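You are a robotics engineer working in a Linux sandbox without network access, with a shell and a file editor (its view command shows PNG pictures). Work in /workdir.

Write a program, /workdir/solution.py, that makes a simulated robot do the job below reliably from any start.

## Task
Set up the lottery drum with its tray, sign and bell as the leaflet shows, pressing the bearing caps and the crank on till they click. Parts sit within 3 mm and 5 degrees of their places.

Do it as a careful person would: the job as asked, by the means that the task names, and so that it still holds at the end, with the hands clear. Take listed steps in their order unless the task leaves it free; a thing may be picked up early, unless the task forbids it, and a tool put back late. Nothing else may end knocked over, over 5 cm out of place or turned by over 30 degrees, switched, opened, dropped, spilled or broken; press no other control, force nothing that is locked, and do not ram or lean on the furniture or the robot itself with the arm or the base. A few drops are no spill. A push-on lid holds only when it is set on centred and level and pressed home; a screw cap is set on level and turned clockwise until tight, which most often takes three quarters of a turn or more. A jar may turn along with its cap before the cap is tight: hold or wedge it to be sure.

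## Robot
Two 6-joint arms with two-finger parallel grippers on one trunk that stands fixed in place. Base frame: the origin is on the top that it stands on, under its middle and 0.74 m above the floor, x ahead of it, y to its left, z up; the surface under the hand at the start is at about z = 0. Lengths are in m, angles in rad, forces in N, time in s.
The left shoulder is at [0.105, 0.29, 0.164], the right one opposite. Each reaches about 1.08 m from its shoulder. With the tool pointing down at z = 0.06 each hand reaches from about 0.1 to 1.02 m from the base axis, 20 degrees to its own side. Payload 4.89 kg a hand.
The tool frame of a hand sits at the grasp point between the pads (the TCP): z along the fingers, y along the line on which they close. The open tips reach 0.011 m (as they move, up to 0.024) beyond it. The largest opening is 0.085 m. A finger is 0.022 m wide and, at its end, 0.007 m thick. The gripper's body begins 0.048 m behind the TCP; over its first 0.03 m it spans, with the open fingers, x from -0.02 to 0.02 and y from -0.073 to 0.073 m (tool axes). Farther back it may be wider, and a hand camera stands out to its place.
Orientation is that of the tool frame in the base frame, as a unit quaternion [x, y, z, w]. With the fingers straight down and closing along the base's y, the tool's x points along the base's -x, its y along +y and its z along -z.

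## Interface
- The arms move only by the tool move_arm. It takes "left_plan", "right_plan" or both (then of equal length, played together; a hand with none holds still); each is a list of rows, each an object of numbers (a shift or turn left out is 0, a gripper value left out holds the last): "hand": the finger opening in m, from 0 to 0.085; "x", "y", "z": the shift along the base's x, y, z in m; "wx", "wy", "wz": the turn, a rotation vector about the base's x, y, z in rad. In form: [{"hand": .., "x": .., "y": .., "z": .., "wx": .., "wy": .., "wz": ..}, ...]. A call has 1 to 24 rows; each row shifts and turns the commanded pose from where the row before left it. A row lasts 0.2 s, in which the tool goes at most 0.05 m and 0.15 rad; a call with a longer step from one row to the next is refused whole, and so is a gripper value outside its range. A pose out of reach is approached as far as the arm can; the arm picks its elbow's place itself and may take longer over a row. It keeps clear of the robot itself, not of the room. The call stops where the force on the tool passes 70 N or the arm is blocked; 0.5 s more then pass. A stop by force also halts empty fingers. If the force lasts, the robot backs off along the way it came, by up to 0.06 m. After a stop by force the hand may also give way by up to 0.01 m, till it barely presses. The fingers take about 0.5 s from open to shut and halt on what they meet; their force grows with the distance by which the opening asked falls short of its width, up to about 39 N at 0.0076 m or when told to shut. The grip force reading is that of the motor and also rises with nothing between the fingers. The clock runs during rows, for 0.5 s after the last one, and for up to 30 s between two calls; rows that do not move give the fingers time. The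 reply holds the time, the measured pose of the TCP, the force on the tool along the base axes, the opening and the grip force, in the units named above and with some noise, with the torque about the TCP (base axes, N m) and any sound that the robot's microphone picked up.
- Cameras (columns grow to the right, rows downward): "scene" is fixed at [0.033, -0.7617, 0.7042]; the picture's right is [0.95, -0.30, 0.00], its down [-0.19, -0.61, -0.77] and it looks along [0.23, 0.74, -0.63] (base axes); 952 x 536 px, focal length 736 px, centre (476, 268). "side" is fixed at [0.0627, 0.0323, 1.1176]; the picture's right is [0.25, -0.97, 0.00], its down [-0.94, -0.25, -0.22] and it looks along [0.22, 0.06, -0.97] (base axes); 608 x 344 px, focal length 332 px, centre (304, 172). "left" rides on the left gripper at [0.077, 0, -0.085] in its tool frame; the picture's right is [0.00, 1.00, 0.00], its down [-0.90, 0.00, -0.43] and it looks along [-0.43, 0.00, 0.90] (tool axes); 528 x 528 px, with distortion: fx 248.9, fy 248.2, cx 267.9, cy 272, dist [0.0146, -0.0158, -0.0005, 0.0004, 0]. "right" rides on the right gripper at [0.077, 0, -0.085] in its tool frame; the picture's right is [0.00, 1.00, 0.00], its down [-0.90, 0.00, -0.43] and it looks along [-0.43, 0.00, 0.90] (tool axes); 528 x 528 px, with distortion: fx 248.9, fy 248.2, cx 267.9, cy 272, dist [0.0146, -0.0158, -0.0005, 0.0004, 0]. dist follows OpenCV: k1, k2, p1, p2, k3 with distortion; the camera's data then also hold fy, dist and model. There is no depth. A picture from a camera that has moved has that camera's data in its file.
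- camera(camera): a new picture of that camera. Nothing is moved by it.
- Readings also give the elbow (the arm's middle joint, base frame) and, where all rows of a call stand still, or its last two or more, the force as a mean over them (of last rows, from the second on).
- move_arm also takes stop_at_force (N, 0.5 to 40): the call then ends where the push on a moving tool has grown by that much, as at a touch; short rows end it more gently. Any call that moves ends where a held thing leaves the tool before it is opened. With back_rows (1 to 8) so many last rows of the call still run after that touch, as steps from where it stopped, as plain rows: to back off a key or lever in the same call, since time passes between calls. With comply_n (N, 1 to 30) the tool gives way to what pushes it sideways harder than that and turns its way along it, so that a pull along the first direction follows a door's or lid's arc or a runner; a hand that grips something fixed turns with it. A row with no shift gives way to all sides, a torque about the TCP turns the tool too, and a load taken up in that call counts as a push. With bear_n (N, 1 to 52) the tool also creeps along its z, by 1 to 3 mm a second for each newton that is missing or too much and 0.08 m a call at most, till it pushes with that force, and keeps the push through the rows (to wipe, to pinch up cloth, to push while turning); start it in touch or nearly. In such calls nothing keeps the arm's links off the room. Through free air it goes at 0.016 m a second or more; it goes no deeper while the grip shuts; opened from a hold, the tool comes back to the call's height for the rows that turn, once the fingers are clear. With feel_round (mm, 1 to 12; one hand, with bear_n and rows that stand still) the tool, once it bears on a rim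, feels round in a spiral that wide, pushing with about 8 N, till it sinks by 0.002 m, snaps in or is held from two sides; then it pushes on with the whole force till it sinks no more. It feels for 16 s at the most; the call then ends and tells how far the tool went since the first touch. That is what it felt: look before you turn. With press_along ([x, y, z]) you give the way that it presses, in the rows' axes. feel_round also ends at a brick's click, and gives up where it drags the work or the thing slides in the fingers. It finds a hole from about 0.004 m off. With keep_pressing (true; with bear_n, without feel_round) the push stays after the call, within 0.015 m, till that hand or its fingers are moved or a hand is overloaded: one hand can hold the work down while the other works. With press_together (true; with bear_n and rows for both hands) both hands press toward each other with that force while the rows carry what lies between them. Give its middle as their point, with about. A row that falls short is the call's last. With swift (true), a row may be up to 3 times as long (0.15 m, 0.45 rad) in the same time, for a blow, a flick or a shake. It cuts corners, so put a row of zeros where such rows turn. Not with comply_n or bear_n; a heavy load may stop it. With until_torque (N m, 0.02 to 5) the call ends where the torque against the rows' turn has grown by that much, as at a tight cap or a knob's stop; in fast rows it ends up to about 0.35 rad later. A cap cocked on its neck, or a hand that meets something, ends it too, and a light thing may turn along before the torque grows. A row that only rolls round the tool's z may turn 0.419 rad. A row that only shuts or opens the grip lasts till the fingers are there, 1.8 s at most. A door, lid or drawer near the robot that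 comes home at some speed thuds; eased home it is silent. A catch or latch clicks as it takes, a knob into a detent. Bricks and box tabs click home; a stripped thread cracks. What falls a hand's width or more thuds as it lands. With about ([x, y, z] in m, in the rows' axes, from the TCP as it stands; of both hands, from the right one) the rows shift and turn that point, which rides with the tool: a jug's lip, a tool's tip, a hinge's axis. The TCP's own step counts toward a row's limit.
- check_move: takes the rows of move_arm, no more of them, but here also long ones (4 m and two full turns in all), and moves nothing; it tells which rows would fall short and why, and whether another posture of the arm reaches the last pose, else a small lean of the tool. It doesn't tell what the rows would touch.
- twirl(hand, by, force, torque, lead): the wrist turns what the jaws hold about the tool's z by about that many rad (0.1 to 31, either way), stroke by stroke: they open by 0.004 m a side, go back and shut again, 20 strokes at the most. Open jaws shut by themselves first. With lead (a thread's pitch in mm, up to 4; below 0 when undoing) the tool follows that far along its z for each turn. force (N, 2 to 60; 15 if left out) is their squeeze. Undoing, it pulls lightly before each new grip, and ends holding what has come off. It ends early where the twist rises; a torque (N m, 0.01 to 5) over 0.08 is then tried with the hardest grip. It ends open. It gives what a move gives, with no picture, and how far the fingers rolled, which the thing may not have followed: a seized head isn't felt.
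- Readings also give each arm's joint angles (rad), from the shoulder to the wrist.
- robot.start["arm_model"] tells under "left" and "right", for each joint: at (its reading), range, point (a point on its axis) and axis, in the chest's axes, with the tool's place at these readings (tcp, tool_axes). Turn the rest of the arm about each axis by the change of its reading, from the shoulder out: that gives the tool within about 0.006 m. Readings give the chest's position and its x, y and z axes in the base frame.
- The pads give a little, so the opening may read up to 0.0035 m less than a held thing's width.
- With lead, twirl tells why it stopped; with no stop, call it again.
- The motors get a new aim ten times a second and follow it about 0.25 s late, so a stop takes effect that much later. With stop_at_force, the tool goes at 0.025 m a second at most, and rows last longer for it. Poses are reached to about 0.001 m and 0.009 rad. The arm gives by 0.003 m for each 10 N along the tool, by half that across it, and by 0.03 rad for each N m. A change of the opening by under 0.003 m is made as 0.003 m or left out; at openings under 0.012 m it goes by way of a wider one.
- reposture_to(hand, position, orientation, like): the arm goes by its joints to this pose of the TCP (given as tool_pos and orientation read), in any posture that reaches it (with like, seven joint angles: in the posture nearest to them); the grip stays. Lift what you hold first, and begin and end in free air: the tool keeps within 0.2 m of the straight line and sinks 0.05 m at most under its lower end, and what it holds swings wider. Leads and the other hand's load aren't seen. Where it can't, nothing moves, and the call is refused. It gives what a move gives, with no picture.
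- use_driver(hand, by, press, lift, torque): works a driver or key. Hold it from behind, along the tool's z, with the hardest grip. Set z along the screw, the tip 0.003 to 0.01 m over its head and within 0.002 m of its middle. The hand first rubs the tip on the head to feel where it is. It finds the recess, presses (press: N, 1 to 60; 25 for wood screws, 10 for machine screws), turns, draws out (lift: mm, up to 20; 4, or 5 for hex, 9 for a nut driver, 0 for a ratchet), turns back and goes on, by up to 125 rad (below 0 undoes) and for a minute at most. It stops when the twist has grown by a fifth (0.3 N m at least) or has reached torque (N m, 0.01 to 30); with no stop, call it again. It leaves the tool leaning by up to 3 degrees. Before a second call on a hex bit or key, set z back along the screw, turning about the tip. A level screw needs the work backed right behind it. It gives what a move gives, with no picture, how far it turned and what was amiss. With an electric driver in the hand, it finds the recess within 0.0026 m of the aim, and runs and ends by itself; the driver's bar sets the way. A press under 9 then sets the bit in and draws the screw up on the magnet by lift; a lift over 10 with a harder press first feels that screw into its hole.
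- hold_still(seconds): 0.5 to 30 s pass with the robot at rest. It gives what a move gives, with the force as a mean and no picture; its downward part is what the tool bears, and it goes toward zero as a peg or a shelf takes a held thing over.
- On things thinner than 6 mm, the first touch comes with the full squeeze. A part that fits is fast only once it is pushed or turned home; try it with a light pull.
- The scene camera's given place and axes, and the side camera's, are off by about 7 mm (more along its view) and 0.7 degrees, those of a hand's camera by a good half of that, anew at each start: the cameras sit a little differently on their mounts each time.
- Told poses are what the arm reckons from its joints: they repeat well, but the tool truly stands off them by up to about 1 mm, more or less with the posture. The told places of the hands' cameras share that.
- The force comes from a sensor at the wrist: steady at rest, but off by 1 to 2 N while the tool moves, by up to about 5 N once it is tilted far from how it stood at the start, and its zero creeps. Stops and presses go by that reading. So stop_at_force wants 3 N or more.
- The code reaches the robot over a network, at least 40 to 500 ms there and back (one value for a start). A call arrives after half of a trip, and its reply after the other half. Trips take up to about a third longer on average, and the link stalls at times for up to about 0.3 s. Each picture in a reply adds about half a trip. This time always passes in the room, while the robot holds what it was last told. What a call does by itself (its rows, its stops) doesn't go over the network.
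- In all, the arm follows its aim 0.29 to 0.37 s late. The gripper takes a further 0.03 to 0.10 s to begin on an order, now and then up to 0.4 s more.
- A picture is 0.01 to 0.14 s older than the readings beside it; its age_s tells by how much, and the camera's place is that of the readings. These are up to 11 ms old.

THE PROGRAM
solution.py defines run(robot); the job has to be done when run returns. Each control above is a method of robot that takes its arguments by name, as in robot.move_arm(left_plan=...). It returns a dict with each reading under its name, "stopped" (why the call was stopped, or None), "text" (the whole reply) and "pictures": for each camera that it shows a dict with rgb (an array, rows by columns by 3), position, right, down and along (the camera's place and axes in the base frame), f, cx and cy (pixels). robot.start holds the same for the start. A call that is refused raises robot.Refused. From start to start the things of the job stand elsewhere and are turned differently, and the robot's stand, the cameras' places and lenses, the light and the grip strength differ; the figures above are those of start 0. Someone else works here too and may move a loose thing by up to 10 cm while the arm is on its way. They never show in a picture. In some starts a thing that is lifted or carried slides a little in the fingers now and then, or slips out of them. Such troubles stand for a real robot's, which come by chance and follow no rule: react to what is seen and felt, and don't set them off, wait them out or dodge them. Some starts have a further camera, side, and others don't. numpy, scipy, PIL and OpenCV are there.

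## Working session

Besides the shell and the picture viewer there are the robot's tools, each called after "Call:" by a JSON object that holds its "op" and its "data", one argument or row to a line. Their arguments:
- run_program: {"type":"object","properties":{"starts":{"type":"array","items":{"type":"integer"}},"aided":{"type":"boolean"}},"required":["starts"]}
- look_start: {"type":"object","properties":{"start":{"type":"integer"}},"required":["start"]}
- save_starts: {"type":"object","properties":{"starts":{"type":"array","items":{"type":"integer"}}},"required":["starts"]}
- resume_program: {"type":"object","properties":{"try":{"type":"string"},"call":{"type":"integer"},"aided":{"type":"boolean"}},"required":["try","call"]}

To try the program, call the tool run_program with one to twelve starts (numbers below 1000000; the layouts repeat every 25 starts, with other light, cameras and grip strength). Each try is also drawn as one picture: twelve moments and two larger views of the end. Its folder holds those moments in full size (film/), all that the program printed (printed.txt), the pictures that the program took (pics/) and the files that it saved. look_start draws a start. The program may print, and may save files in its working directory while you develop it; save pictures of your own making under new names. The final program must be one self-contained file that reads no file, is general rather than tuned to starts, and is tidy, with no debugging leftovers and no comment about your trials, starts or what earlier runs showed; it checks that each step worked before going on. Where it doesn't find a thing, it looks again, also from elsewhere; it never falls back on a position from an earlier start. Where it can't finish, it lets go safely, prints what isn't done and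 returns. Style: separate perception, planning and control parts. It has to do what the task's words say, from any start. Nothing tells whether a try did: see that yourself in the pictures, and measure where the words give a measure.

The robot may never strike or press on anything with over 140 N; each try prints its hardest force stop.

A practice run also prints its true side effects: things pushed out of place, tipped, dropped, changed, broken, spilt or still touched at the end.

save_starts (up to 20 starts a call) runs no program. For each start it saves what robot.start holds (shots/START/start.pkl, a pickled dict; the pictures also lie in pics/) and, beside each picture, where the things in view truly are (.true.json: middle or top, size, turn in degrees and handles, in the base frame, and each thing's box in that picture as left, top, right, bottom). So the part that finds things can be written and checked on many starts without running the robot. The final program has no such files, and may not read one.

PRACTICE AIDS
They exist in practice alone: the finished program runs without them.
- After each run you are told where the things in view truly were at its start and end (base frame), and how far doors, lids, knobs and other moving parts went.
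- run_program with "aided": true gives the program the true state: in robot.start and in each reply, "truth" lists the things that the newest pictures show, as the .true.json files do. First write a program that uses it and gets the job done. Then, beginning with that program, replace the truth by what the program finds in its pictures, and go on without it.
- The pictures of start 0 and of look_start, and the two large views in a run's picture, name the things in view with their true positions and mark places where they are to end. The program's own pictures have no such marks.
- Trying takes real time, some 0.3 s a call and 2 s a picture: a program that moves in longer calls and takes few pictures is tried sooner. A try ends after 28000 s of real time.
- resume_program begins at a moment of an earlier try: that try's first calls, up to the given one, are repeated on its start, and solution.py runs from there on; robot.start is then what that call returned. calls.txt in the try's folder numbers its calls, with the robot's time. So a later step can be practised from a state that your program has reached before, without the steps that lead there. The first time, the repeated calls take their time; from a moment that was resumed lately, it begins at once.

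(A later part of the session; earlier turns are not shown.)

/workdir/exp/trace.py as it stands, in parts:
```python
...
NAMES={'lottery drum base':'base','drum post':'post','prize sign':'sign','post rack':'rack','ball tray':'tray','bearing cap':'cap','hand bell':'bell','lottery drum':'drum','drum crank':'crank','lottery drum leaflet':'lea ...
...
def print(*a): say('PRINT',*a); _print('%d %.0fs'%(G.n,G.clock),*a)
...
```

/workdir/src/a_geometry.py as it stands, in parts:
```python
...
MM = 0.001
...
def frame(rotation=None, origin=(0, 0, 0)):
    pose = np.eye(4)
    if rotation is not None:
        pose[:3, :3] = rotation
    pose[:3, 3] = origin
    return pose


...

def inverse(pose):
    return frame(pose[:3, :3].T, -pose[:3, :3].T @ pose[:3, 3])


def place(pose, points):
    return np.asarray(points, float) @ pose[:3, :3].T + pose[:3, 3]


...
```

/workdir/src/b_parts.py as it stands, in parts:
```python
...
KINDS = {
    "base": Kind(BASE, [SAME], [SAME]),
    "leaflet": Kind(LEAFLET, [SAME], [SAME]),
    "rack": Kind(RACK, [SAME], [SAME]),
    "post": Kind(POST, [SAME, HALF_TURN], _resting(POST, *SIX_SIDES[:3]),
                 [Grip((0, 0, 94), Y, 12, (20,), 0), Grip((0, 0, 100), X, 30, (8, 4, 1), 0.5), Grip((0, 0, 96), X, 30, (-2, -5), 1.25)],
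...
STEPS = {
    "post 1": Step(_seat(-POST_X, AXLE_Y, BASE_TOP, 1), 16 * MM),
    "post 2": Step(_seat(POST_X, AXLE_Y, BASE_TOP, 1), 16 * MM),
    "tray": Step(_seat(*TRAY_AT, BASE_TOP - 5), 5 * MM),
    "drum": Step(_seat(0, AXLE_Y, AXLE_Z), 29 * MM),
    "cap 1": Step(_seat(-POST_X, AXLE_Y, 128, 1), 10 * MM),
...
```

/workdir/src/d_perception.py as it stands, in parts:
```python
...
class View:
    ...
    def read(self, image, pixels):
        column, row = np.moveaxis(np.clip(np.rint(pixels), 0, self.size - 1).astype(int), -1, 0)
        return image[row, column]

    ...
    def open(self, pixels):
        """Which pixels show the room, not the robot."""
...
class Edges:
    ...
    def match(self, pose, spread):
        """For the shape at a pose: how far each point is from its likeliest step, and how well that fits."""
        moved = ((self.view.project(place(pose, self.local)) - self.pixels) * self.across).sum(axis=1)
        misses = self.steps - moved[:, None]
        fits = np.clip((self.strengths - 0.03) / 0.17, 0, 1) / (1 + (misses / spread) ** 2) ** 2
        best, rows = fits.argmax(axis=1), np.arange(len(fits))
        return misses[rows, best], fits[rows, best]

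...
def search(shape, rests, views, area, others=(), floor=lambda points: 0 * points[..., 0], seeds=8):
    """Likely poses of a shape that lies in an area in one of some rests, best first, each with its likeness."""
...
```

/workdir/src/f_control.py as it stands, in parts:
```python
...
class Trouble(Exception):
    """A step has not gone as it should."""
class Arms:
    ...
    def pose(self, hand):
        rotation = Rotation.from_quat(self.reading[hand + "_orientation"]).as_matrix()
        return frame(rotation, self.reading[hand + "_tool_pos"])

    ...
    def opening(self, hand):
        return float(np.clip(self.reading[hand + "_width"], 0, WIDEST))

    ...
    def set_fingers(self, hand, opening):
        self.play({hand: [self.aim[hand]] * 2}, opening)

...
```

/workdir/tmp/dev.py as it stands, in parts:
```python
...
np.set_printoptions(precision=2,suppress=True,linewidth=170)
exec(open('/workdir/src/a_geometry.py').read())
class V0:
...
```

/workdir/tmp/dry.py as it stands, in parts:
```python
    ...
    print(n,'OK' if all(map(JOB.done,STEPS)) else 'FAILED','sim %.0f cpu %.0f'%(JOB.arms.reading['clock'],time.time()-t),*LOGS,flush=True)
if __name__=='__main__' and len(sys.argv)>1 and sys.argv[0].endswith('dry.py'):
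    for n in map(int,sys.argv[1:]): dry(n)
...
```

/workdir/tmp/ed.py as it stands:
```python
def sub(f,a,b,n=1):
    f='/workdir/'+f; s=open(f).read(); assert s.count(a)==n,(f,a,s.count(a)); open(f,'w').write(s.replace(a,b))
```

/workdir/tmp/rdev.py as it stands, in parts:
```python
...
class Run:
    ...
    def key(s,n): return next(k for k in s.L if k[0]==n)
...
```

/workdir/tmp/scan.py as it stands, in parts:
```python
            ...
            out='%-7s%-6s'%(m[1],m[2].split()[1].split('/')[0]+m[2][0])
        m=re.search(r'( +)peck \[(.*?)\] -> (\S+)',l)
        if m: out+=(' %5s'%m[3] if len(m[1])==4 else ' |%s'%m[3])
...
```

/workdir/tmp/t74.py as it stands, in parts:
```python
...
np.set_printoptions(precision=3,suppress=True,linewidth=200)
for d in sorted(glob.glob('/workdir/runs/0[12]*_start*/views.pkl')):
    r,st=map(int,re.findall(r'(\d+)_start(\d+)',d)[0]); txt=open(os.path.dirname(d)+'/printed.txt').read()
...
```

```bash
cd /workdir; cat src/h_fitter.py src/i_job.py
```

```text
HARDEST_PRESS = 52.0


def _ring(radius, count):
    return [radius * np.array([np.cos(angle), np.sin(angle)]) for angle in np.arange(count) * 2 * np.pi / count]


# Where a part is tried, aside from where its seat is seen: on the base's top, and across the axle.
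PECKS = [offset for radius, count in ((1.0, 6), (1.9, 11), (2.9, 12)) for offset in _ring(0, 1) + _ring(radius * MM, count)]
CRANK_PECKS = np.array([(0, 0), (0, 2.5), (2.5, 0), (0, -2.5), (-2.5, 0), (0, 5), (2.5, 2.5), (-2.5, 2.5), (0, 7.5)]) * MM


def in_pads(tool, pose, grasp):
    """A part's pose in the tool's frame once the pads have centred and squared it."""
    error = inverse(pose @ grasp.tool) @ tool
    slide = np.r_[error[:3, 3], Rotation.from_matrix(error[:3, :3]).as_rotvec()] * (1, 0, 1, 0, 1, 0)
    return inverse(grasp.tool @ twist(slide))


class Fitter:
    """The skills of the job: to pick, to set down, to seat, to press and to turn.  Each checks its outcome."""

    def __init__(self, lookout):
        self.lookout, self.pilot, self.arms, self.scene = lookout, lookout.pilot, lookout.arms, lookout.scene

    def _approach(self, hand, goal, opening=None):
        """Brings a hand down to a pose after a look from above.  Gives that view and one from the pose."""
        self.pilot.go_over(hand, goal, opening)
        views = [self.pilot.view(hand)]
        sunk = self._track(hand, views)
        self.lookout.review(views[0])
        self.pilot.come_down(hand, shift(z=sunk) @ goal)
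        views.append(self.pilot.view(hand))
        self._track(hand, views)
        return views

    def _track(self, hand, views):
        """Follows up where a held part is in the fingers.  Tells how much lower it hangs than it did."""
        load = self.pilot.loads[hand]
        if load is None:
            return 0.0
        if self.arms.opening(hand) < 0.4 * load.grasp.width:
            raise Trouble("the hand lost its hold")
        pose = slid_in_hand(load.shape, load.gripped, views)
        self.pilot.loads[hand] = load._replace(pose=pose)
        return (self.arms.pose(hand) @ (load.pose - pose))[2, 3]

    def _leave(self, hand, opening):
        self.arms.set_fingers(hand, opening)
        self.arms.straight(hand, backed_off(self.arms.aim[hand], STAND_OFF), 0.01)

    def pick(self, name, carry):
        arms, scene, hand, grasp = self.arms, self.scene, carry.hand, carry.grasp
        shape = kind_of(name).shape
        views = self._approach(hand, backed_off(scene.poses[name] @ grasp.tool, STAND_OFF), carry.opening)
        self.lookout.measure(name, views[1:])
        tool = scene.poses[name] @ grasp.tool
        try:
            if arms.feel(hand, backed_off(tool, 0.75 * STAND_OFF), 6, 0.005) or arms.feel(hand, tool, 6, 0.005):
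                raise Trouble("the fingers met something on the way to it")
            arms.settle(hand, tool)
            held = in_pads(arms.pose(hand), scene.poses[name], grasp)
            if between_pads(shape, scene.poses[name], self.pilot.view(hand)) < 0.3:
                raise Trouble("it is not between the fingers")
            arms.set_fingers(hand, 0)
            if abs(arms.opening(hand) - grasp.width) > 4.5 * MM:
                raise Trouble("the fingers did not shut on it")
        except Trouble:
            scene.doubtful.add(name)
            self._leave(hand, carry.opening)
            raise
        self.pilot.loads[hand] = Load(shape, held, held, name, grasp, carry.target)
        scene.remove(name)
        if arms.feel(hand, shift(z=LIFT) @ arms.aim[hand], 15, 0.005):
            raise Trouble("it did not lift freely")

    def note_drops(self):
        """Gives up the loads that are no longer between the fingers."""
        for hand, load in self.pilot.loads.items():
            if load:
                with contextlib.suppress(Trouble):
                    self.arms.rest(hand)
                if self.arms.opening(hand) < 0.4 * load.grasp.width:
                    print(f"The {load.name} slipped out of the {hand} hand.")
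                    self.pilot.loads[hand] = None
                    self.scene.add(load.name, shift(*self.arms.pose(hand)[:2, 3]) @ kind_of(load.name).rests[0])
                    self.scene.doubtful.add(load.name)

    def _let_go(self, hand, pose, holder=None):
        load = self.pilot.loads[hand]
        self.pilot.loads[hand] = None
        self.scene.add(load.name, pose, holder)
        self._leave(hand, release_opening(load.grasp))

    def set_down(self, hand, stop):
        """Sets the held part down on the table."""
        arms, loads = self.arms, self.pilot.loads
        self._approach(hand, shift(z=0.025) @ stop @ inverse(loads[hand].pose))
        tool = stop @ inverse(loads[hand].pose)
        if not arms.feel(hand, shift(z=0.012) @ tool, 4) and not arms.feel(hand, shift(z=-0.012) @ tool, 4, 1.5 * MM):
            raise Trouble("it did not come to rest on the table")
        self.scene.doubtful.add(loads[hand].name)
        self._let_go(hand, stop)

    def drag(self, name, drag):
        """Draws a part over the table with the shut fingertips."""
        arms, scene, hand = self.arms, self.scene, drag.hand
        self._approach(hand, shift(z=0.03) @ drag.tool, 0.0)
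        scene.doubtful.add(name)
        if arms.feel(hand, shift(z=-4 * MM) @ drag.tool, 4, 1.5 * MM):
            arms.feel(hand, shift(*drag.way - MM * Z) @ arms.aim[hand], 15, 0.005)
            scene.move(name, shift(*(arms.pose(hand) - drag.tool)[:2, 3]) @ scene.poses[name])
        arms.nudge({hand: 0.05 * Z}, 5)

    def _tool_for(self, hand, relative, out=0.0):
        """The tool's pose with the held part at a pose on the base, or so far out of it."""
        load = self.pilot.loads[hand]
        return self.scene.poses["base"] @ shift(*out * STEPS[load.name].side) @ relative @ inverse(load.pose)

    def _short_of(self, hand, relative):
        """How far the held part has yet to slide to a pose on the base."""
        load = self.pilot.loads[hand]
        now = inverse(self.scene.poses["base"]) @ self.arms.pose(hand) @ load.pose
        return (now - relative)[:3, 3] @ STEPS[load.name].side

    def _line_up(self, hand, relative, out):
        """Takes the held part straight out so far from a pose on the base, and then exactly before that pose."""
        arms, load, tool = self.arms, self.pilot.loads[hand], self._tool_for(hand, relative, out)
        way = (out - self._short_of(hand, relative)) * self.scene.poses["base"][:3, :3] @ STEPS[load.name].side
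        arms.play({hand: rows_to(arms.aim[hand], shift(*way) @ arms.aim[hand], 0.005) + [tool] * 2})
        arms.settle(hand, tool, load.pose[:3, 3])

    def _peck(self, hand, relative, out):
        """Lowers the held part toward a pose on the base from so far over it.  Tells how far over it it lands."""
        self._line_up(hand, relative, out)
        landed = self.arms.feel(hand, shift(z=-out - 0.01) @ self.arms.aim[hand], 6, 1.2 * MM)
        return self._short_of(hand, relative) if landed else -np.inf

    def _slide_in(self, hand, relative):
        """Lowers the held part into its seat.  Where it lands on the rim, it is lifted and tried a little aside."""
        entry, landings = STEPS[self.pilot.loads[hand].name].entry, []
        self.arms.feel(hand, self._tool_for(hand, relative, entry + 3 * MM), 5, 0.005)
        out = self._short_of(hand, relative) + 1.5 * MM
        for offset in PECKS:
            landings.append(self._peck(hand, shift(*offset) @ relative, out))
            if not -7 * MM < landings[-1] < entry + 0.015:
                break
            if landings[-1] < np.clip(max(landings) - 0.75 * entry, min(0.3 * entry, 3 * MM), 0.012):
                return
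            out = min(landings) + entry + 2 * MM
        self._line_up(hand, relative, out + 0.012)
        raise Trouble("it did not go into its seat")

    def seat(self, hand, target):
        """Lowers the held part into its place on the base and lets go."""
        name, relative = self.pilot.loads[hand].name, inverse(self.scene.poses["base"]) @ target
        hover = self._tool_for(hand, relative, 0.11 if name == "drum" else STEPS[name].entry + 0.025)
        self.lookout.measure("base", self._approach(hand, hover))
        self._slide_in(hand, relative)
        self._let_go(hand, self.scene.poses["base"] @ relative, "base")

    def press_cap(self, name):
        """Presses a seated cap down with the shut fingertips, harder and harder, until it clicks."""
        arms, clicks, lift = self.arms, self.arms.clicks, 0.025
        poses, costs = cap_presses(self.scene.seat(name), np.sign(STEPS[name].seat[0, 3]))
        hand, over = self.pilot.go_to_best(HANDS, [shift(z=lift) @ pose for pose in poses], costs, 0.0, 2 * MM)
        touched = arms.feel(hand, shift(z=-lift - 6 * MM) @ over, 5, 2 * MM)
        seated = touched and arms.pose(hand)[2, 3] < over[2, 3] - lift + 4 * MM
        for force in np.linspace(16, HARDEST_PRESS, 5) if seated else []:
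            if arms.clicks == clicks:
                arms.bear(hand, -Z, force)
        arms.nudge({hand: 0.05 * Z}, 5)
        if arms.clicks == clicks:
            self.scene.doubtful.add(name)
            raise Trouble("it did not click" if seated else "it does not sit on its post")

    def _push_on(self, hand, relative, stand):
        """Pushes the held crank along the axle against the other hand, the harder the farther on it is.

        Tells whether it went home; if not, it is drawn off again.
        """
        arms, helper, clicks, entry = self.arms, OTHER[hand], self.arms.clicks, STEPS["crank"].entry
        side, zeros = self.scene.poses["base"][:3, 0], {each: arms.force(each) for each in HANDS}

        def left():
            return self._short_of(hand, relative) + (stand - arms.pose(helper))[:3, 3] @ side

        for _ in range(45):
            push = (arms.force(hand) - zeros[hand]) @ side
            if arms.clicks > clicks or push > np.interp(left(), (4 * MM, 11 * MM), (HARDEST_PRESS, 10)) or left() < -7 * MM:
                break
            arms.creep(hand, -1.3 * MM * side, zeros[hand], stand)
        home = arms.clicks > clicks or (push > HARDEST_PRESS and left() < 2 * MM)
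        arms.unload(zeros)
        for _ in range(0 if home else 16):
            if left() < entry + 2 * MM:
                arms.creep(hand, 2 * MM * side, zeros[hand], stand)
        return home

    def press_crank(self, hand, target, backing):
        """Presses the held crank onto the axle until it clicks, while the other hand backs the axle's far end."""
        arms, scene, helper, entry = self.arms, self.scene, OTHER[hand], STEPS["crank"].entry
        relative, behind = inverse(scene.poses["base"]) @ target, inverse(scene.poses["base"]) @ backing
        views = self._approach(helper, scene.poses["base"] @ shift(-BACKING_GAP) @ behind, 0.0)
        views += self._approach(hand, self._tool_for(hand, relative, entry + 0.008))
        self.lookout.measure("base", views)
        stand = scene.poses["base"] @ behind
        try:
            if arms.feel(helper, stand, 4, 2 * MM):
                if gap(stand, arms.pose(helper))[0] > 3 * MM:
                    raise Trouble("the hand behind the axle met something")
                stand = arms.pose(helper)
            for offset in CRANK_PECKS:
                arms.settle(helper, stand)
                self._line_up(hand, shift(0, *offset) @ relative, entry + 4 * MM)
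                if self._push_on(hand, relative, stand):
                    break
            else:
                self._line_up(hand, relative, entry + 0.008)
                raise Trouble("it did not click")
        finally:
            arms.nudge({helper: -BACKING_GAP * scene.poses["base"][:3, 0]}, 2)
        self._let_go(hand, scene.poses["base"] @ relative, "drum")

    def turn_drum(self, goal, span, tolerance):
        """Turns the mounted drum by its faces to an angle, from within a span of where it was."""
        arms, scene, opening = self.arms, self.scene, DRUM_GRIP.width * MM + RELEASE_GAP
        for _ in range(8):
            missing = wrap(goal - self.lookout.drum_roll(span))
            if abs(missing) < tolerance:
                return
            stroke = plan_stroke(self.pilot.spaces(*scene.group("drum")), scene.seat("drum"), missing)
            if stroke is None:
                return
            hand, span = stroke.hand, 45 * DEG if "crank" in scene.group("drum") else 20 * DEG
            self.pilot.make_way(hand, *stroke.poses[::8])
            self._approach(hand, backed_off(stroke.poses[0], STAND_OFF), opening)
            try:
                if not arms.feel(hand, stroke.poses[0], 5, 0.005):
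                    arms.settle(hand, stroke.poses[0])
                    arms.set_fingers(hand, 0)
                    start = arms.pose(hand)
                    arms.play({hand: stroke.poses[1:]}, stop_at_force=20)
                    scene.move("drum", arms.pose(hand) @ inverse(start) @ scene.poses["drum"])
            finally:
                self._leave(hand, opening)

# =============================================================================
# The job
# =============================================================================

ATTEMPTS = 8
CRANK_ROLLS = np.array([81, -81, 99, -99, 63, -63, 117, -117]) * DEG  # turns at which the drum lies still on its posts


class Job:
    """Goes through the leaflet's steps in order, and tries a step anew when it has gone wrong."""

    def __init__(self, robot):
        self.arms, self.scene = Arms(robot), Scene()
        self.pilot = Pilot(self.arms, self.scene)
        self.lookout = Lookout(self.pilot)
        self.fitter = Fitter(self.lookout)
        self.clicked = set()

    def seated(self, name):
        return self.scene.holders.get(name) in ("base", "drum") and name not in self.scene.doubtful

    def done(self, name):
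        return self.seated(name) and (name in self.clicked or not name.startswith("cap"))

    def holder(self, name):
        return next((hand for hand, load in self.pilot.loads.items() if load and load.name == name), None)

    def bodies(self, name):
        return self.pilot.obstacles(name) + [(ARM_FEET, SAME)]

    def stops(self, name):
        area = self.lookout.kit_area()._replace(reach=(0.2, 0.36))
        return free_stops(kind_of(name), grid_of(area, 0.02).reshape(-1, 3), self.bodies(name))

    def pick(self, name, carry):
        with self.pilot.working_at(carry.hand, self.scene.poses[name] @ carry.grasp.tool):
            self.fitter.pick(name, carry)

    def put(self, skill, hand, target):
        with self.pilot.working_at(hand, target @ inverse(self.pilot.loads[hand].pose)):
            skill(hand, target)

    def put_aside(self, hand):
        load = self.pilot.loads[hand]
        for stops in self.stops(load.name):
            stop = plan_put(self.pilot.space(hand, alone=True), load, stops)
            if stop is not None:
                return self.put(self.fitter.set_down, hand, stop)
        raise Trouble(f"there is no place to set the {load.name} down")

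    def lay_ready(self, name, targets, leads_on):
        """Gives a carry of a part to one of the targets.  Where there is none, the part is first moved elsewhere."""
        scene, kind = self.scene, kind_of(name)
        fitting = grasps_of(kind.shape, kind.grips)
        for _ in range(5):
            spaces, pose = self.pilot.spaces(name), scene.poses[name]
            if carry := plan_carry(spaces, kind.shape, fitting, pose, targets, leads_on):
                return carry
            if not (fitting := usable(spaces, kind.shape, fitting, targets, leads_on)):
                scene.doubtful.add("base")
                raise Trouble("no hand has room at its place")
            if relay := plan_relay(spaces, kind, fitting, pose, targets, self.stops(name), leads_on):
                self.pick(name, relay)
                self.put(self.fitter.set_down, relay.hand, relay.target)
            elif not scene.holders[name] and (drag := plan_drag(spaces, kind.shape, pose, self.bodies(name))):
                with self.pilot.working_at(drag.hand, drag.tool):
                    self.fitter.drag(name, drag)
            else:
                break
            self.lookout.clear_doubts()
        scene.doubtful.add(name)
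        self.pilot.leeway += 0.03
        raise Trouble("no hand can take it to its place")

    def fetch(self, name, targets, leads_on):
        """Gets a part into a hand that can take it to one of the targets.  Gives that hand and target."""
        for _ in range(3):
            if not self.holder(name):
                self.pick(name, self.lay_ready(name, targets, leads_on))
            hand = self.holder(name)
            target = plan_put(self.pilot.space(hand, alone=True), self.pilot.loads[hand], targets, leads_on)
            if target is not None:
                return hand, target
            self.put_aside(hand)
            self.lookout.clear_doubts()
        raise Trouble("it does not lie right in the hand")

    def fit_part(self, name):
        clicks = self.arms.clicks
        if not self.seated(name):
            targets = [self.scene.seat(name) @ twin for twin in (DRUM_FACES if name == "drum" else kind_of(name).twins)]
            hand, target = self.fetch(name, targets, anyhow)
            self.put(self.fitter.seat, hand, target)
            if not name.startswith("cap"):
                self.lookout.confirm(name, [self.pilot.view(hand)])
        if name.startswith("cap"):
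            if self.arms.clicks == clicks:
                self.fitter.press_cap(name)
            self.clicked.add(name)

    def fit_crank(self):
        """The crank goes on with its arm about level, so the drum is first turned to match."""
        scene = self.scene

        def targets(rolls):
            return [scene.seat("crank") @ turn(roll * X) for roll in rolls]

        def backing(hand, target, tool):
            base, spaces = scene.poses["base"], self.pilot.spaces("crank")
            return plan_backing(spaces[hand], backings(spaces[OTHER[hand]], base), base, target, tool)

        def backed(*way):
            return backing(*way) is not None

        rolls = CRANK_ROLLS
        if not self.holder("crank"):
            carry = self.lay_ready("crank", targets(rolls), backed)
            self.fitter.turn_drum(rotation_between(SAME, inverse(scene.seat("crank")) @ carry.target)[0], 20 * DEG, 3.5 * DEG)
        if np.abs(rolls - scene.roll_of("drum")).min() < 10 * DEG:
            rolls = [scene.roll_of("drum")]
        hand, target = self.fetch("crank", targets(rolls), backed)
        stand = backing(hand, target, target @ inverse(self.pilot.loads[hand].pose))
        with self.pilot.working_at(OTHER[hand], stand):
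            self.fitter.press_crank(hand, target, stand)
        swing = -0.5 * scene.roll_of("crank")  # the crank's weight turns the drum part of the way back
        scene.move("drum", scene.poses["drum"] @ turn(swing * X))

    def level_drum(self):
        """Turns the drum until its hatch is on top, as the leaflet shows it, and sees that the crank is on."""
        self.fitter.turn_drum(0.0, 50 * DEG, 2.5 * DEG)
        self.lookout.confirm("crank", [self.pilot.view(hand) for hand in HANDS])

    def inspect(self):
        """Looks whether the loose parts still sit in their places."""
        views = self.lookout.views_of("base", 2)
        self.lookout.measure("base", views)
        for name in ("tray", "sign", "bell"):
            if self.seated(name):
                self.lookout.confirm(name, views)
        self.fitter.turn_drum(0.0, 20 * DEG, 3.5 * DEG)

    def persist(self, title, action):
        """Tries an action until it works.  A part that will not go to its place is set down and gripped anew."""
        for attempt in range(ATTEMPTS):
            try:
                self.fitter.note_drops()
                self.lookout.clear_doubts()
                if attempt % 3 == 2 and self.holder(title):
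                    self.put_aside(self.holder(title))
                return action()
            except Trouble as trouble:
                print(f"{title}: {trouble}.")
        if not self.done(title):
            raise Trouble(f"gave up on the {title}")

    def do_step(self, name):
        source = "rack" if name in RACK_PLACES else name
        if source not in self.scene.poses and not self.holder(name):
            self.lookout.find(source)
        if name != "crank":
            self.fit_part(name)
        elif not self.seated(name):
            self.fit_crank()
        if name == "crank":
            self.level_drum()

    def assemble(self):
        self.lookout.survey()
        for _ in range(3):
            for name in STEPS:
                if not self.done(name):
                    self.persist(name, functools.partial(self.do_step, name))
            self.persist("last look", self.inspect)
            if all(map(self.done, STEPS)):
                return

    def withdraw(self):
        """Sets down what is still held and takes both hands clear."""
        self.fitter.note_drops()
        for hand in HANDS:
            with contextlib.suppress(Trouble):
                if self.pilot.loads[hand]:
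                    self.put_aside(hand)
        for hand in 2 * sorted(HANDS, key=lambda hand: self.arms.pose(hand)[2, 3]):
            with contextlib.suppress(Trouble):
                self.pilot.park(hand)


def run(robot):
    job = Job(robot)
    try:
        job.assemble()
    except Trouble as trouble:
        print(f"Stopped: {trouble}.")
    job.withdraw()
    missing = [name for name in STEPS if not job.done(name)]
    print(f"Not done: {', '.join(missing)}." if missing else "The lottery drum is set up.")
```

```bash
cd /workdir; cp -r src src_bak10; cat exp/trace.py exp/drops.py exp/d1.py; cat tmp/rdev.py; cat tmp/ed.py; cat tmp/t81.py; ls runs | tail -40; df -h /workdir | tail -1
```

```text
import pickle,time,traceback,os
np.set_printoptions(precision=2,suppress=True,linewidth=200)
NAMES={'lottery drum base':'base','drum post':'post','prize sign':'sign','post rack':'rack','ball tray':'tray','bearing cap':'cap','hand bell':'bell','lottery drum':'drum','drum crank':'crank','lottery drum leaflet':'leaflet'}
KNOWN={'text','pictures','truth','clock','chest position','chest axes'}|{h+'_'+k for h in HANDS for k in('tool_pos','orientation','wrist_force','moment','width','gripper_force','joint angles','elbow')}
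def six(D): return np.r_[D[:3,3]*1000,Rotation.from_matrix(D[:3,:3]).as_rotvec()/DEG].round(1)
def brief(r):
    return ' | '.join((a+': '+str(b))[:260] for a,b in r.items() if a not in KNOWN and b and 'joints allow' not in a and 'mean force' not in a and not a.startswith('stopped in')).replace("the force on the tool changed by as much as was asked; the commanded pose now lies on the row's line, as far along as the tool got",'force')
class G: limit=3600; cpu=900; wall=4500; w0=time.time(); n=0; clock=0; last=[]; job=None; depth=0; pics=0; t0=time.process_time()
_print=print
def say(*a):
    with open('trace.txt','a') as f: _print('%4d %4.0fs'%(G.n,G.clock)+' '*G.depth,*a,file=f)
def print(*a): say('PRINT',*a); _print('%d %.0fs'%(G.n,G.clock),*a)
class Spy:
    def __init__(s,robot): s.r=robot; s.start=robot.start; s.Refused=robot.Refused
    def __getattr__(s,k):
        f=getattr(s.r,k)
        def g(**kw):
            if G.clock>G.limit or time.process_time()-G.t0>G.cpu or time.time()-G.w0>G.wall: raise RuntimeError('time limit')
            G.n+=1; r=f(**kw); G.clock=r.get('clock',G.clock)
            if k=='camera':
                G.pics+=1; G.last=[t for t in r.get('truth') or [] if isinstance(t,dict) and 'centre' in t]
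            if k=='move_arm' and (r['stopped'] and not(kw.get('stop_at_force')==6 and 'as much as was asked' in r['stopped'] and len(kw.get('left_plan') or kw['right_plan'])>13) or r.get('heard') or 'bear_n' in kw):
                say('  >',{a:b for a,b in kw.items() if 'plan' not in a and a!='press_along'},brief(r),*[np.array(r[h+'_wrist_force']) for h in HANDS if h+'_plan' in kw])
            return r
        return g
def truth(*kinds):
    sc=G.job.scene; B=inverse(sc.poses['base'])
    for t in G.last:
        if NAMES.get(t['name']) in kinds: say('  truth',NAMES[t['name']],(place(B,t['centre'])*1000).round(1),'yaw',round(wrap(t['yaw']*DEG-heading(sc.poses['base']))/DEG,1),'tilt',t['tilt'],t['foot_top_z'])
def arg(a):
    if isinstance(a,str): return a
    if isinstance(a,Carry): return '%s w%.0f/%.0f slant %.0f cost %.2f'%(a.hand,a.grasp.width*1e3,a.opening*1e3,slant(a.target@a.grasp.tool)/DEG,a.cost)
    if isinstance(a,np.ndarray): return str((a[:3,3] if a.ndim==2 else a).round(3))+(' %.0fdeg'%(heading(a)/DEG) if a.ndim==2 else '')
    if isinstance(a,(float,np.floating)): return '%.3f'%a
    return ''
def wrap_method(cls,name,before=True,after=None):
    f=getattr(cls,name)
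    def g(s,*a,**k):
        if before: say(name,*filter(None,map(arg,a)))
        G.depth+=1
        try: r=f(s,*a,**k)
        except Trouble as e:
            say('! %s: %s'%(name,e)); raise
        finally: G.depth-=1
        if after: after(s,r,*a)
        return r
    setattr(cls,name,g)
def wrap_func(name,after):
    f=globals()[name]
    def g(*a,**k):
        t=time.process_time(); r=f(*a,**k); after(r,time.process_time()-t,*a); return r
    globals()[name]=g
_measure=Lookout.measure
def measure(s,name,views):
    old=s.scene.poses[name]; shape=kind_of(name).shape
    try: _measure(s,name,views)
    finally:
        say('  measured',name,six(inverse(old)@s.scene.poses[name]),np.round(likeness(shape,s.scene.poses[name],views,s.around(name)),2))
        if name=='base': truth('base')
Lookout.measure=measure
wrap_method(Lookout,'find'); wrap_method(Lookout,'_closer',True,lambda s,r,*a: say('  closer %.2f'%r[0],arg(r[1])))
LOG={}
_view=Pilot.view
def view(s,hand,picture=None):
    v=_view(s,hand,picture); v.n=G.n
    LOG[G.n,hand]=dict(hand=hand,read={k:x for k,x in s.arms.reading.items() if k not in('pictures','truth','arm_model')},mount=s.mounts[hand].copy(),poses=dict(s.scene.poses),holders=dict(s.scene.holders),loads={h:l and (l.name,l.pose,l.gripped,tuple(l.grasp),l.target) for h,l in s.loads.items()},truth=G.last)
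    return v
Pilot.view=view
wrap_method(Lookout,'_search',False,lambda s,r,name,views,*a_: say('  search',name,len(views),*['%.2f%s'%(a,arg(b)) for a,b in r[:4]]))
wrap_method(Lookout,'look_at',False,lambda s,r,p,*a: say('  looked at',p.round(2),'from',r.eye.round(2)))
wrap_method(Lookout,'_calibrate',False,lambda s,r,h: say('  mount',h,six(s.pilot.mounts[h])))
_shows=Lookout.shows
def shows(s,name,views):
    r=_shows(s,name,views)
    if r<0.55 or s.scene.holders[name]: say('  shows',name,round(r,2),round(likeness(kind_of(name).shape,s.scene.poses[name],views,s.around(name))[1],2))
    if s.scene.holders[name]: truth(name.split()[0])
    return r
Lookout.shows=shows
wrap_method(Lookout,'drum_roll',False,lambda s,r,*a:(say('  drum roll',round(r/DEG,1)),truth('drum','crank')))
for m in 'pick set_down seat press_cap press_crank turn_drum drag'.split(): wrap_method(Fitter,m)
wrap_method(Pilot,'go_over',False); wrap_method(Pilot,'shun'); wrap_method(Pilot,'go_to_best',False)
_track=Fitter._track
def track(s,hand,views):
    t=time.process_time(); r=_track(s,hand,views); new=s.pilot.loads[hand]; T=s.arms.pose(hand)
    if new:
        c=place(T@new.pose,new.shape.centre)
        tr=[(((np.array(t['centre'])-c)*1000).round(1),t['tilt']) for t in G.last if NAMES.get(t['name'])==new.name.split()[0] and np.linalg.norm(c-t['centre'])<0.04]
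        say('  slid',six(new.pose@inverse(new.gripped))[:3],'w %.1f'%(s.arms.opening(hand)*1e3),'truth-model',*tr,'%.1fs'%(time.process_time()-t))
    return r
Fitter._track=track
wrap_func('between_pads',lambda r,t,*a: say('  between fingers %.2f'%r))
def inseat(s,hand):
    l=s.pilot.loads[hand]; return (place(inverse(s.scene.poses['base'])@s.arms.pose(hand)@l.pose,(0,0,0))-STEPS[l.name].seat[:3,3])*1000
def _pecked(s,r,hand,rel,out):
    l=s.pilot.loads[hand]; say('  peck',((rel-STEPS[l.name].seat)[:2,3]*1000).round(1),'-> %.1f'%(r*1000),inseat(s,hand).round(1)[:2],'F',(s.arms.force(hand)@s.scene.poses['base'][:3,:3]).round(1))
wrap_method(Fitter,'_peck',False,_pecked)
wrap_method(Fitter,'_slide_in',False)
wrap_method(Fitter,'_push_on',False,lambda s,r,*a: say('  home',r))
def _crept(s,r,hand,step,zero,stand):
    B=G.job.scene.poses['base'][:3,:3]
    say('  crept %.1f'%(step@B[:,0]*1000),inseat(G.job.fitter,hand).round(1),'F',((s.force(hand)-zero)@B).round(1),'helper',((s.pose(OTHER[hand])-stand)[:3,3]@B*1000).round(1),'w %.1f'%(s.opening(hand)*1e3))
wrap_method(Arms,'creep',False,_crept)
wrap_func('plan_carry',lambda r,t,*a: t>3 and say('  plan_carry',r and arg(r),'%.1fs'%t))
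wrap_func('plan_relay',lambda r,t,*a: say('  plan_relay',r and arg(r),'%.1fs'%t))
wrap_func('plan_drag',lambda r,t,*a: say('  plan_drag',r and (r.hand,r.way),'%.1fs'%t))
wrap_func('hatch_contrasts',lambda r,t,*a: say('  hatch',r))
wrap_method(Lookout,'_right_way_up',False,lambda s,r,name,pose,views: say('  way up %.2f -> %.2f'%(pose[2,2],r[2,2])))
wrap_func('plan_stroke',lambda r,t,*a: say('  stroke',r and (r.hand,round(r.angle/DEG)),'%.1fs'%t))
wrap_func('search_roll',lambda r,t,*a: say('  roll score %.2f %.1fs'%(r[0],t)))
def save(tag):
    j=G.job; sc=j.scene
    say('== checkpoint',tag,'cpu %.0f'%(time.process_time()-G.t0),'pics',G.pics)
    pickle.dump(dict(n=G.n,scene=vars(sc),mounts=j.pilot.mounts,aim=j.arms.aim,clicked=j.clicked,loads={h:l and (l.name,l.pose,l.gripped,tuple(l.grasp),l.target) for h,l in j.pilot.loads.items()}),open('%04d.pkl'%G.n,'wb'))
_persist=Job.persist
def persist(s,title,action):
    save('before '+title); return _persist(s,title,action)
Job.persist=persist
_init=Job.__init__
RESUME=None
def init(s,robot):
    _init(s,robot); G.job=s
    if RESUME:
        D=pickle.load(open(RESUME,'rb')); G.n=D['n']; vars(s.scene).update(D['scene']); s.pilot.mounts,s.arms.aim,s.clicked=D['mounts'],D['aim'],D['clicked']
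        s.pilot.loads={h:l and Load(kind_of(l[0]).shape,l[1],l[2],l[0],Grasp(*l[3]),l[4]) for h,l in D['loads'].items()}; s.pilot.least_pans.clear()
        s.lookout.survey=lambda:None
Job.__init__=init
_run=run
def run(robot):
    try: _run(Spy(robot))
    except RuntimeError as e: print(e)
    except Exception: print(traceback.format_exc())
    pickle.dump(LOG,open('views.pkl','wb'))
    print('END %d calls %.0fs cpu %.0f'%(G.n,G.clock,time.process_time()-G.t0),'pics',G.pics)
# test harness: lets a part go somewhere on its route, to exercise the recovery
DROP={}   # name -> how many drops are left
class DG: rng=None
_follow=Arms.follow
def follow(s,hand,poses,rooms,opening=None):
    load=G.job.pilot.loads[hand]
    if load and DROP.get(load.name) and len(poses)>12 and traceback.extract_stack()[-4].name=='_approach':
        DROP[load.name]-=1; u=DG.rng.uniform(0.03,1.0); k=max(2,int(u*len(poses)))
        play=s.play
        def last(plans,opening=None,**o):
            rows=plans[hand]
            if len(rows)>20: play({hand:rows[:-20]}); rows=rows[-20:]
            R=s._rows(hand,rows); R[max(len(R)-2,0)]['hand']=float(min(load.grasp.width+0.005,WIDEST)); s.reading=s.robot.move_arm(**{hand+'_plan':R+[{}]*3}); s.aim[hand]=rows[-1]
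        s.play=last
        try: _follow(s,hand,poses[:k],rooms[:k])
        finally: del s.play
        say('INJECTED DROP',load.name,'at %.2f'%u,place(s.pose(hand)@load.pose,load.shape.centre).round(3))
        s.set_fingers(hand,0.0)
        raise Trouble('the hand lost its hold')
    return _follow(s,hand,poses,rooms,opening)
Arms.follow=follow
_run2=run
def run(robot):
    seed=int(abs(robot.start['left_tool_pos'][0]*1e4+robot.start['pictures']['left']['f']*1e3)); DG.rng=np.random.default_rng(seed)
    for name in ['sign',DG.rng.choice(['post 1','post 2','bell']),DG.rng.choice(['drum','cap 1','cap 2'])]: DROP[str(name)]=1
    print('drops',*DROP)
    _run2(robot)
exec(open('/workdir/tmp/pdev.py').read())
for f in 'e_planning f_control g_lookout h_fitter i_job'.split(): exec(compile(open(f'/workdir/src/{f}.py').read(),f,'exec'))
import os
def rundir(r,s=None): return glob.glob('/workdir/runs/%03d_start%s'%(r,'*' if s is None else s))[0]
class Run:
    def __init__(s,r,st=None):
        s.d=rundir(r,st); s.L=pickle.load(open(s.d+'/views.pkl','rb')); s.files={}
        for h in HANDS:
            fs=sorted(glob.glob(s.d+'/pics/*_%s.json'%h),key=lambda f:int(os.path.basename(f).split('_')[0])); ks=[k for k in s.L if k[1]==h]
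            if len(fs)!=len(ks): fs=fs[-len(ks):]
            s.files.update(zip(ks,fs))
    def key(s,n): return next(k for k in s.L if k[0]==n)
    def view(s,n,mount=None):
        k=s.key(n) if not isinstance(n,tuple) else n; l=s.L[k]; f=s.files[k]; j=json.load(open(f)); j['rgb']=cv2.imread(f[:-5]+'.png')[...,::-1].copy()
        v=mkview(dict(read=l['read'],hand=k[1],pic=j,tag=k),{k[1]:l['mount'] if mount is None else mount}); v.l=l
        v.scene=Scene(); v.scene.poses=dict(l['poses']); v.scene.holders=dict(l['holders'])
        return v
def six(D): return np.r_[D[:3,3]*1000,Rotation.from_matrix(D[:3,:3]).as_rotvec()/DEG].round(1)
def sub(f,a,b,n=1):
    f='/workdir/'+f; s=open(f).read(); assert s.count(a)==n,(f,a,s.count(a)); open(f,'w').write(s.replace(a,b))
# zoomed crops round a truth item: run:start:name:n:n...
exec(open('/workdir/tmp/rdev.py').read())
import sys
NM={'cap':'bearing cap','sign':'prize sign','post':'drum post','tray':'ball tray','bell':'hand bell','drum':'lottery drum','crank':'drum crank'}
tiles=[]
for a in sys.argv[1:]:
    r,st,name,*ns=a.split(':'); R=Run(int(r),int(st)); name,_,near=name.partition('@')
    for n in map(int,ns):
        k=min(R.L,key=lambda k:abs(k[0]-n)); v=R.view(k); im=cv2.imread(R.files[k][:-5]+'.png')
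        ts=[t for t in v.l['truth'] if t['name']==NM[name]]
        c=np.array(eval(near)) if near else np.array(min(ts,key=lambda t:t['centre'][2]-t['tilt'])['centre'])
        p=v.project(c); half=max(KINDS[name].shape.radius*1.5,0.045)*v.focal[0]/np.linalg.norm(v.eye-c); s=160/half
        t=cv2.warpAffine(im,np.array([[s,0,160-s*p[0]],[0,s,160-s*p[1]]]),(320,320),flags=cv2.INTER_CUBIC)
        if name=='cap': t=(255*(t/255.)**0.55).astype(np.uint8)
        cv2.putText(t,'%s %d %s'%(st,*k),(5,20),0,0.6,(0,0,255),2); tiles.append(t)
tiles+= [tiles[0]*0]*(-len(tiles)%5)
cv2.imwrite('/workdir/tmp/o.png',np.vstack([np.hstack(tiles[i:i+5]) for i in range(0,len(tiles),5)]))
020_start52
020_start53
020_start57
020_start59
021_start75
021_start76
021_start77
021_start78
021_start79
021_start80
021_start81
021_start82
021_start83
021_start84
021_start85
021_start86
022_start100
022_start101
022_start102
022_start103
022_start104
022_start105
022_start106
022_start107
022_start108
022_start109
022_start110
022_start111
023_start125
023_start126
023_start127
023_start128
023_start129
023_start130
023_start131
023_start132
023_start133
023_start134
023_start135
023_start136
/dev/vda        252G  4.0G   78G   5% /
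```

```bash
cd /workdir; cat > tmp/e1.py <<'EOF'
exec(open('tmp/ed.py').read())
sub('src/a_geometry.py','''def inverse(pose):
    return frame(pose[:3, :3].T, -pose[:3, :3].T @ pose[:3, 3])
''','''def inverse(pose):
    return np.linalg.inv(pose)
''')
sub('src/h_fitter.py','''            arms.set_fingers(hand, 0)
            if abs(arms.opening(hand) - grasp.width) > 4.5 * MM:
                raise Trouble("the fingers did not shut on it")
''','''            arms.set_fingers(hand, (grasp.width - 8 * MM) * (grasp.width > 0.014))  # empty fingers reach farther as they shut
            if abs(arms.opening(hand) - grasp.width) > 4.5 * MM:
                raise Trouble("the fingers did not shut on it")
            arms.set_fingers(hand, 0)
''')
EOF
python tmp/e1.py; cat tmp/pdev.py; grep -n -A28 "find sign" runs/023_start125/trace.txt | head -80 | cut -c1-220
```

```text
exec(open('/workdir/tmp/dev.py').read())
for f in 'b_parts c_robot d_perception'.split(): exec(compile(open(f'/workdir/src/{f}.py').read(),f,'exec'))
exec(open('/workdir/tmp/truth.py').read())
NAMES={'lottery drum base':'base','drum post':'post','prize sign':'sign','post rack':'rack','ball tray':'tray','bearing cap':'cap','hand bell':'bell','lottery drum':'drum','drum crank':'crank','lottery drum leaflet':'leaflet'}
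def mkview(l,mounts):
    r=l['read']; h=l['hand']; bodies=[(MAST,SAME)]; C=[]
    for k in HANDS:
        P=frame(Rotation.from_quat(r[k+'_orientation']).as_matrix(),r[k+'_tool_pos']); bodies.append((gripper(min(max(r[k+'_width'],0),WIDEST)),P))
        C.append(forward(k,np.delete(r[k+'_joint angles'],2))[1][0])
        if k==h: tool=P
    v=View(l["pic"],tool,mounts[h],bodies,(np.vstack(C),np.tile(BALL_RADII,2))); v.tag=l['tag']; v.hand=h; v.rgb=l['pic']['rgb']; v.tool=tool
    return v
def data(s):
    D=pickle.load(open(f'/workdir/runs/006_start{s}/data.pkl','rb')); mounts={h:np.eye(4) for h in HANDS}
    import os
    f=f'/workdir/tmp/mounts{s}.pkl'
    if os.path.exists(f) and USECAL: mounts=pickle.load(open(f,'rb'))
    return [mkview(l,mounts) for l in D['log']],[(NAMES[t['name']],)+true_pose(t) for t in D['truth']],mounts
USECAL=True
def overlay(v,shape,P,size=400,pad=1.25,draw=True,gam=0.6):
    c=v.project(place(P,shape.corners)); mid=(c.min(0)+c.max(0))/2; r=(c.max(0)-c.min(0)).max()/2*pad; k=size/(2*r)
    A=np.array([[-k,0,size/2+k*mid[0]],[0,-k,size/2+k*mid[1]]]); im=cv2.warpAffine(v.rgb,A,(size,size),flags=cv2.INTER_CUBIC); im=(255*(im/255.)**gam).astype(np.uint8).copy()
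    if draw:
        picked,px,ac,rim=_edges_in(v,shape,P); ok=~shape.hides(shape.edge_points[picked],place(inverse(P),v.eye))
        for p,m in zip(px[ok],rim[ok]): cv2.circle(im,tuple(np.rint(A@np.r_[p,1]).astype(int)),1,(0,255,0) if m else (0,255,255),-1)
    return im
558:1374 2578s find sign
559-1378 2581s    looked at [0.4  0.35 0.02] from [0.4  0.35 0.37]
560-1378 2581s    search sign 1 0.95[0.4  0.34 0.04] 34deg 0.55[0.43 0.34 0.04] 135deg 0.56[0.37 0.33 0.05] -82deg 0.50[0.42 0.34 0.04] 4deg
561-1378 2581s  _closer sign [0.4  0.34 0.04] 34deg
562-1382 2587s     looked at [0.4  0.34 0.07] from [0.39 0.34 0.26]
563-1386 2592s     looked at [0.4  0.34 0.07] from [0.28 0.28 0.23]
564-1390 2598s     looked at [0.4  0.34 0.07] from [0.43 0.24 0.25]
565-1390 2598s     search sign 3 0.69[0.4  0.35 0.04] 35deg 0.39[0.43 0.36 0.05] -65deg 0.37[0.36 0.32 0.05] 123deg 0.31[0.44 0.35 0.03] -56deg
566-1390 2598s     way up 1.00 -> -1.00
567-1390 2598s    closer 0.69 [0.4  0.35 0.11] -145deg
568-1390 2598s   plan_relay left w6/26 slant 45 cost 2.36 5.0s
569-1390 2598s pick sign left w6/26 slant 45 cost 2.36
570-1393 2617s    shows rack 0.5 0.97
571-1394 2617s    measured sign [ 0.9 -1.1 -0.   0.   0.   2.4] [0.78 1.  ]
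572-1400 2624s    between fingers 0.59
573-1404 2631s set_down left [ 0.2  -0.1   0.03] -90deg
574-1407 2642s   ! go_over: the left hand did not get there (it fell short)
575-1407 2642s  ! set_down: the left hand did not get there (it fell short)
576-1407 2642s PRINT sign: the left hand did not get there (it fell short).
577-1410 2649s set_down left [ 0.22 -0.09  0.03] -45deg
578-1413 2653s    slid [0. 0. 0.] w 6.0 truth-model (array([-9.9,  9.1, -2.5]), 90) 0.2s
579-1415 2664s PRINT time limit
580-1415 2664s PRINT END 1415 calls 2664s cpu 301 pics 189
```

```bash
cd /workdir; cat > tmp/finds.py <<'EOF'
# lists the logged finds of fallen parts
exec(open('/workdir/tmp/rdev.py').read())
import re as _re
def finds(r,st):
    R=Run(r,st); out=[]; cur=None; seen_ck=False
    for line in open(R.d+'/trace.txt'):
        m=_re.match(r' *(\d+) +(\d+)s( +)(.*)',line)
        if not m: continue
        n,depth,txt=int(m[1]),len(m[3]),m[4]
        if 'checkpoint' in txt: seen_ck=True
        if cur and depth<=cur['depth']: cur=None
        if txt.startswith('find ') and seen_ck:
            cur=dict(r=r,st=st,name=txt[5:].strip(),n=n,depth=depth,wide=[],closer=[]); out.append(cur); close=None
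        elif cur:
            if txt.startswith('_closer'): close=dict(at=np.array([float(x) for x in _re.search(r'\[(.*?)\]',txt)[1].split()]),ns=[],score=None); cur['closer'].append(close)
            elif txt.startswith('closer') : close['score']=float(txt.split()[1]); close['pos']=np.array([float(x) for x in _re.search(r'\[(.*?)\]',txt)[1].split()]); close=None
            elif txt.startswith('! _closer'): close=None
            elif txt.startswith('looked at'):
                p=np.array([float(x) for x in _re.search(r'\[(.*?)\]',txt)[1].split()])
                if close is not None: close['ns'].append(n); close['point']=p
                else: cur['wide'].append((n,p))
    for f in out:
        ns=[n for n,_ in f['wide']]+[n for c in f['closer'] for n in c['ns']]; kind=f['name'].split()[0]; f['true']=None
        for n in sorted(ns):
            l=R.L[R.key(n)]; twins=[place(P,KINDS[kind].shape.centre) for k,P in l['poses'].items() if k.split()[0]==kind and k!=f['name']]
            for t in l['truth']:
                if NAMES.get(t['name'])==kind and all(np.linalg.norm(c-t['centre'])>0.012 for c in twins): f['true']=t
    return [f for f in out if f['name'] in STEPS and f['wide']]
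if __name__=='__main__':
    A=[]
    for d in sorted(glob.glob('/workdir/runs/0[12]*')):
        r,st=int(d.split('/')[-1][:3]),int(d.split('start')[-1])
        if r>=18 and os.path.exists(d+'/views.pkl') and os.path.exists(d+'/trace.txt'):
            try: A+=finds(r,st)
            except Exception as e: print(d,repr(e))
    pickle.dump(A,open('/workdir/tmp/finds.pkl','wb'))
    import collections
    print(len(A),collections.Counter(f['name'].split()[0] for f in A),sum(len(f['closer']) for f in A),sum(len(f['wide']) for f in A))
EOF
python tmp/finds.py; cat tmp/par.sh
```

```text
159 Counter({'crank': 45, 'sign': 38, 'cap': 36, 'post': 19, 'drum': 10, 'bell': 7, 'tray': 4}) 234 223
#!/bin/bash
# usage: par.sh script n...
s=$1; shift
printf '%s\n' "$@" | OMP_NUM_THREADS=1 xargs -P 2 -I{} sh -c "timeout 280 python $s {} > /workdir/tmp/par_{}.txt 2>&1 || echo {} TIMEOUT >> /workdir/tmp/par_{}.txt"
for n in "$@"; do cat /workdir/tmp/par_$n.txt; rm /workdir/tmp/par_$n.txt; done
```

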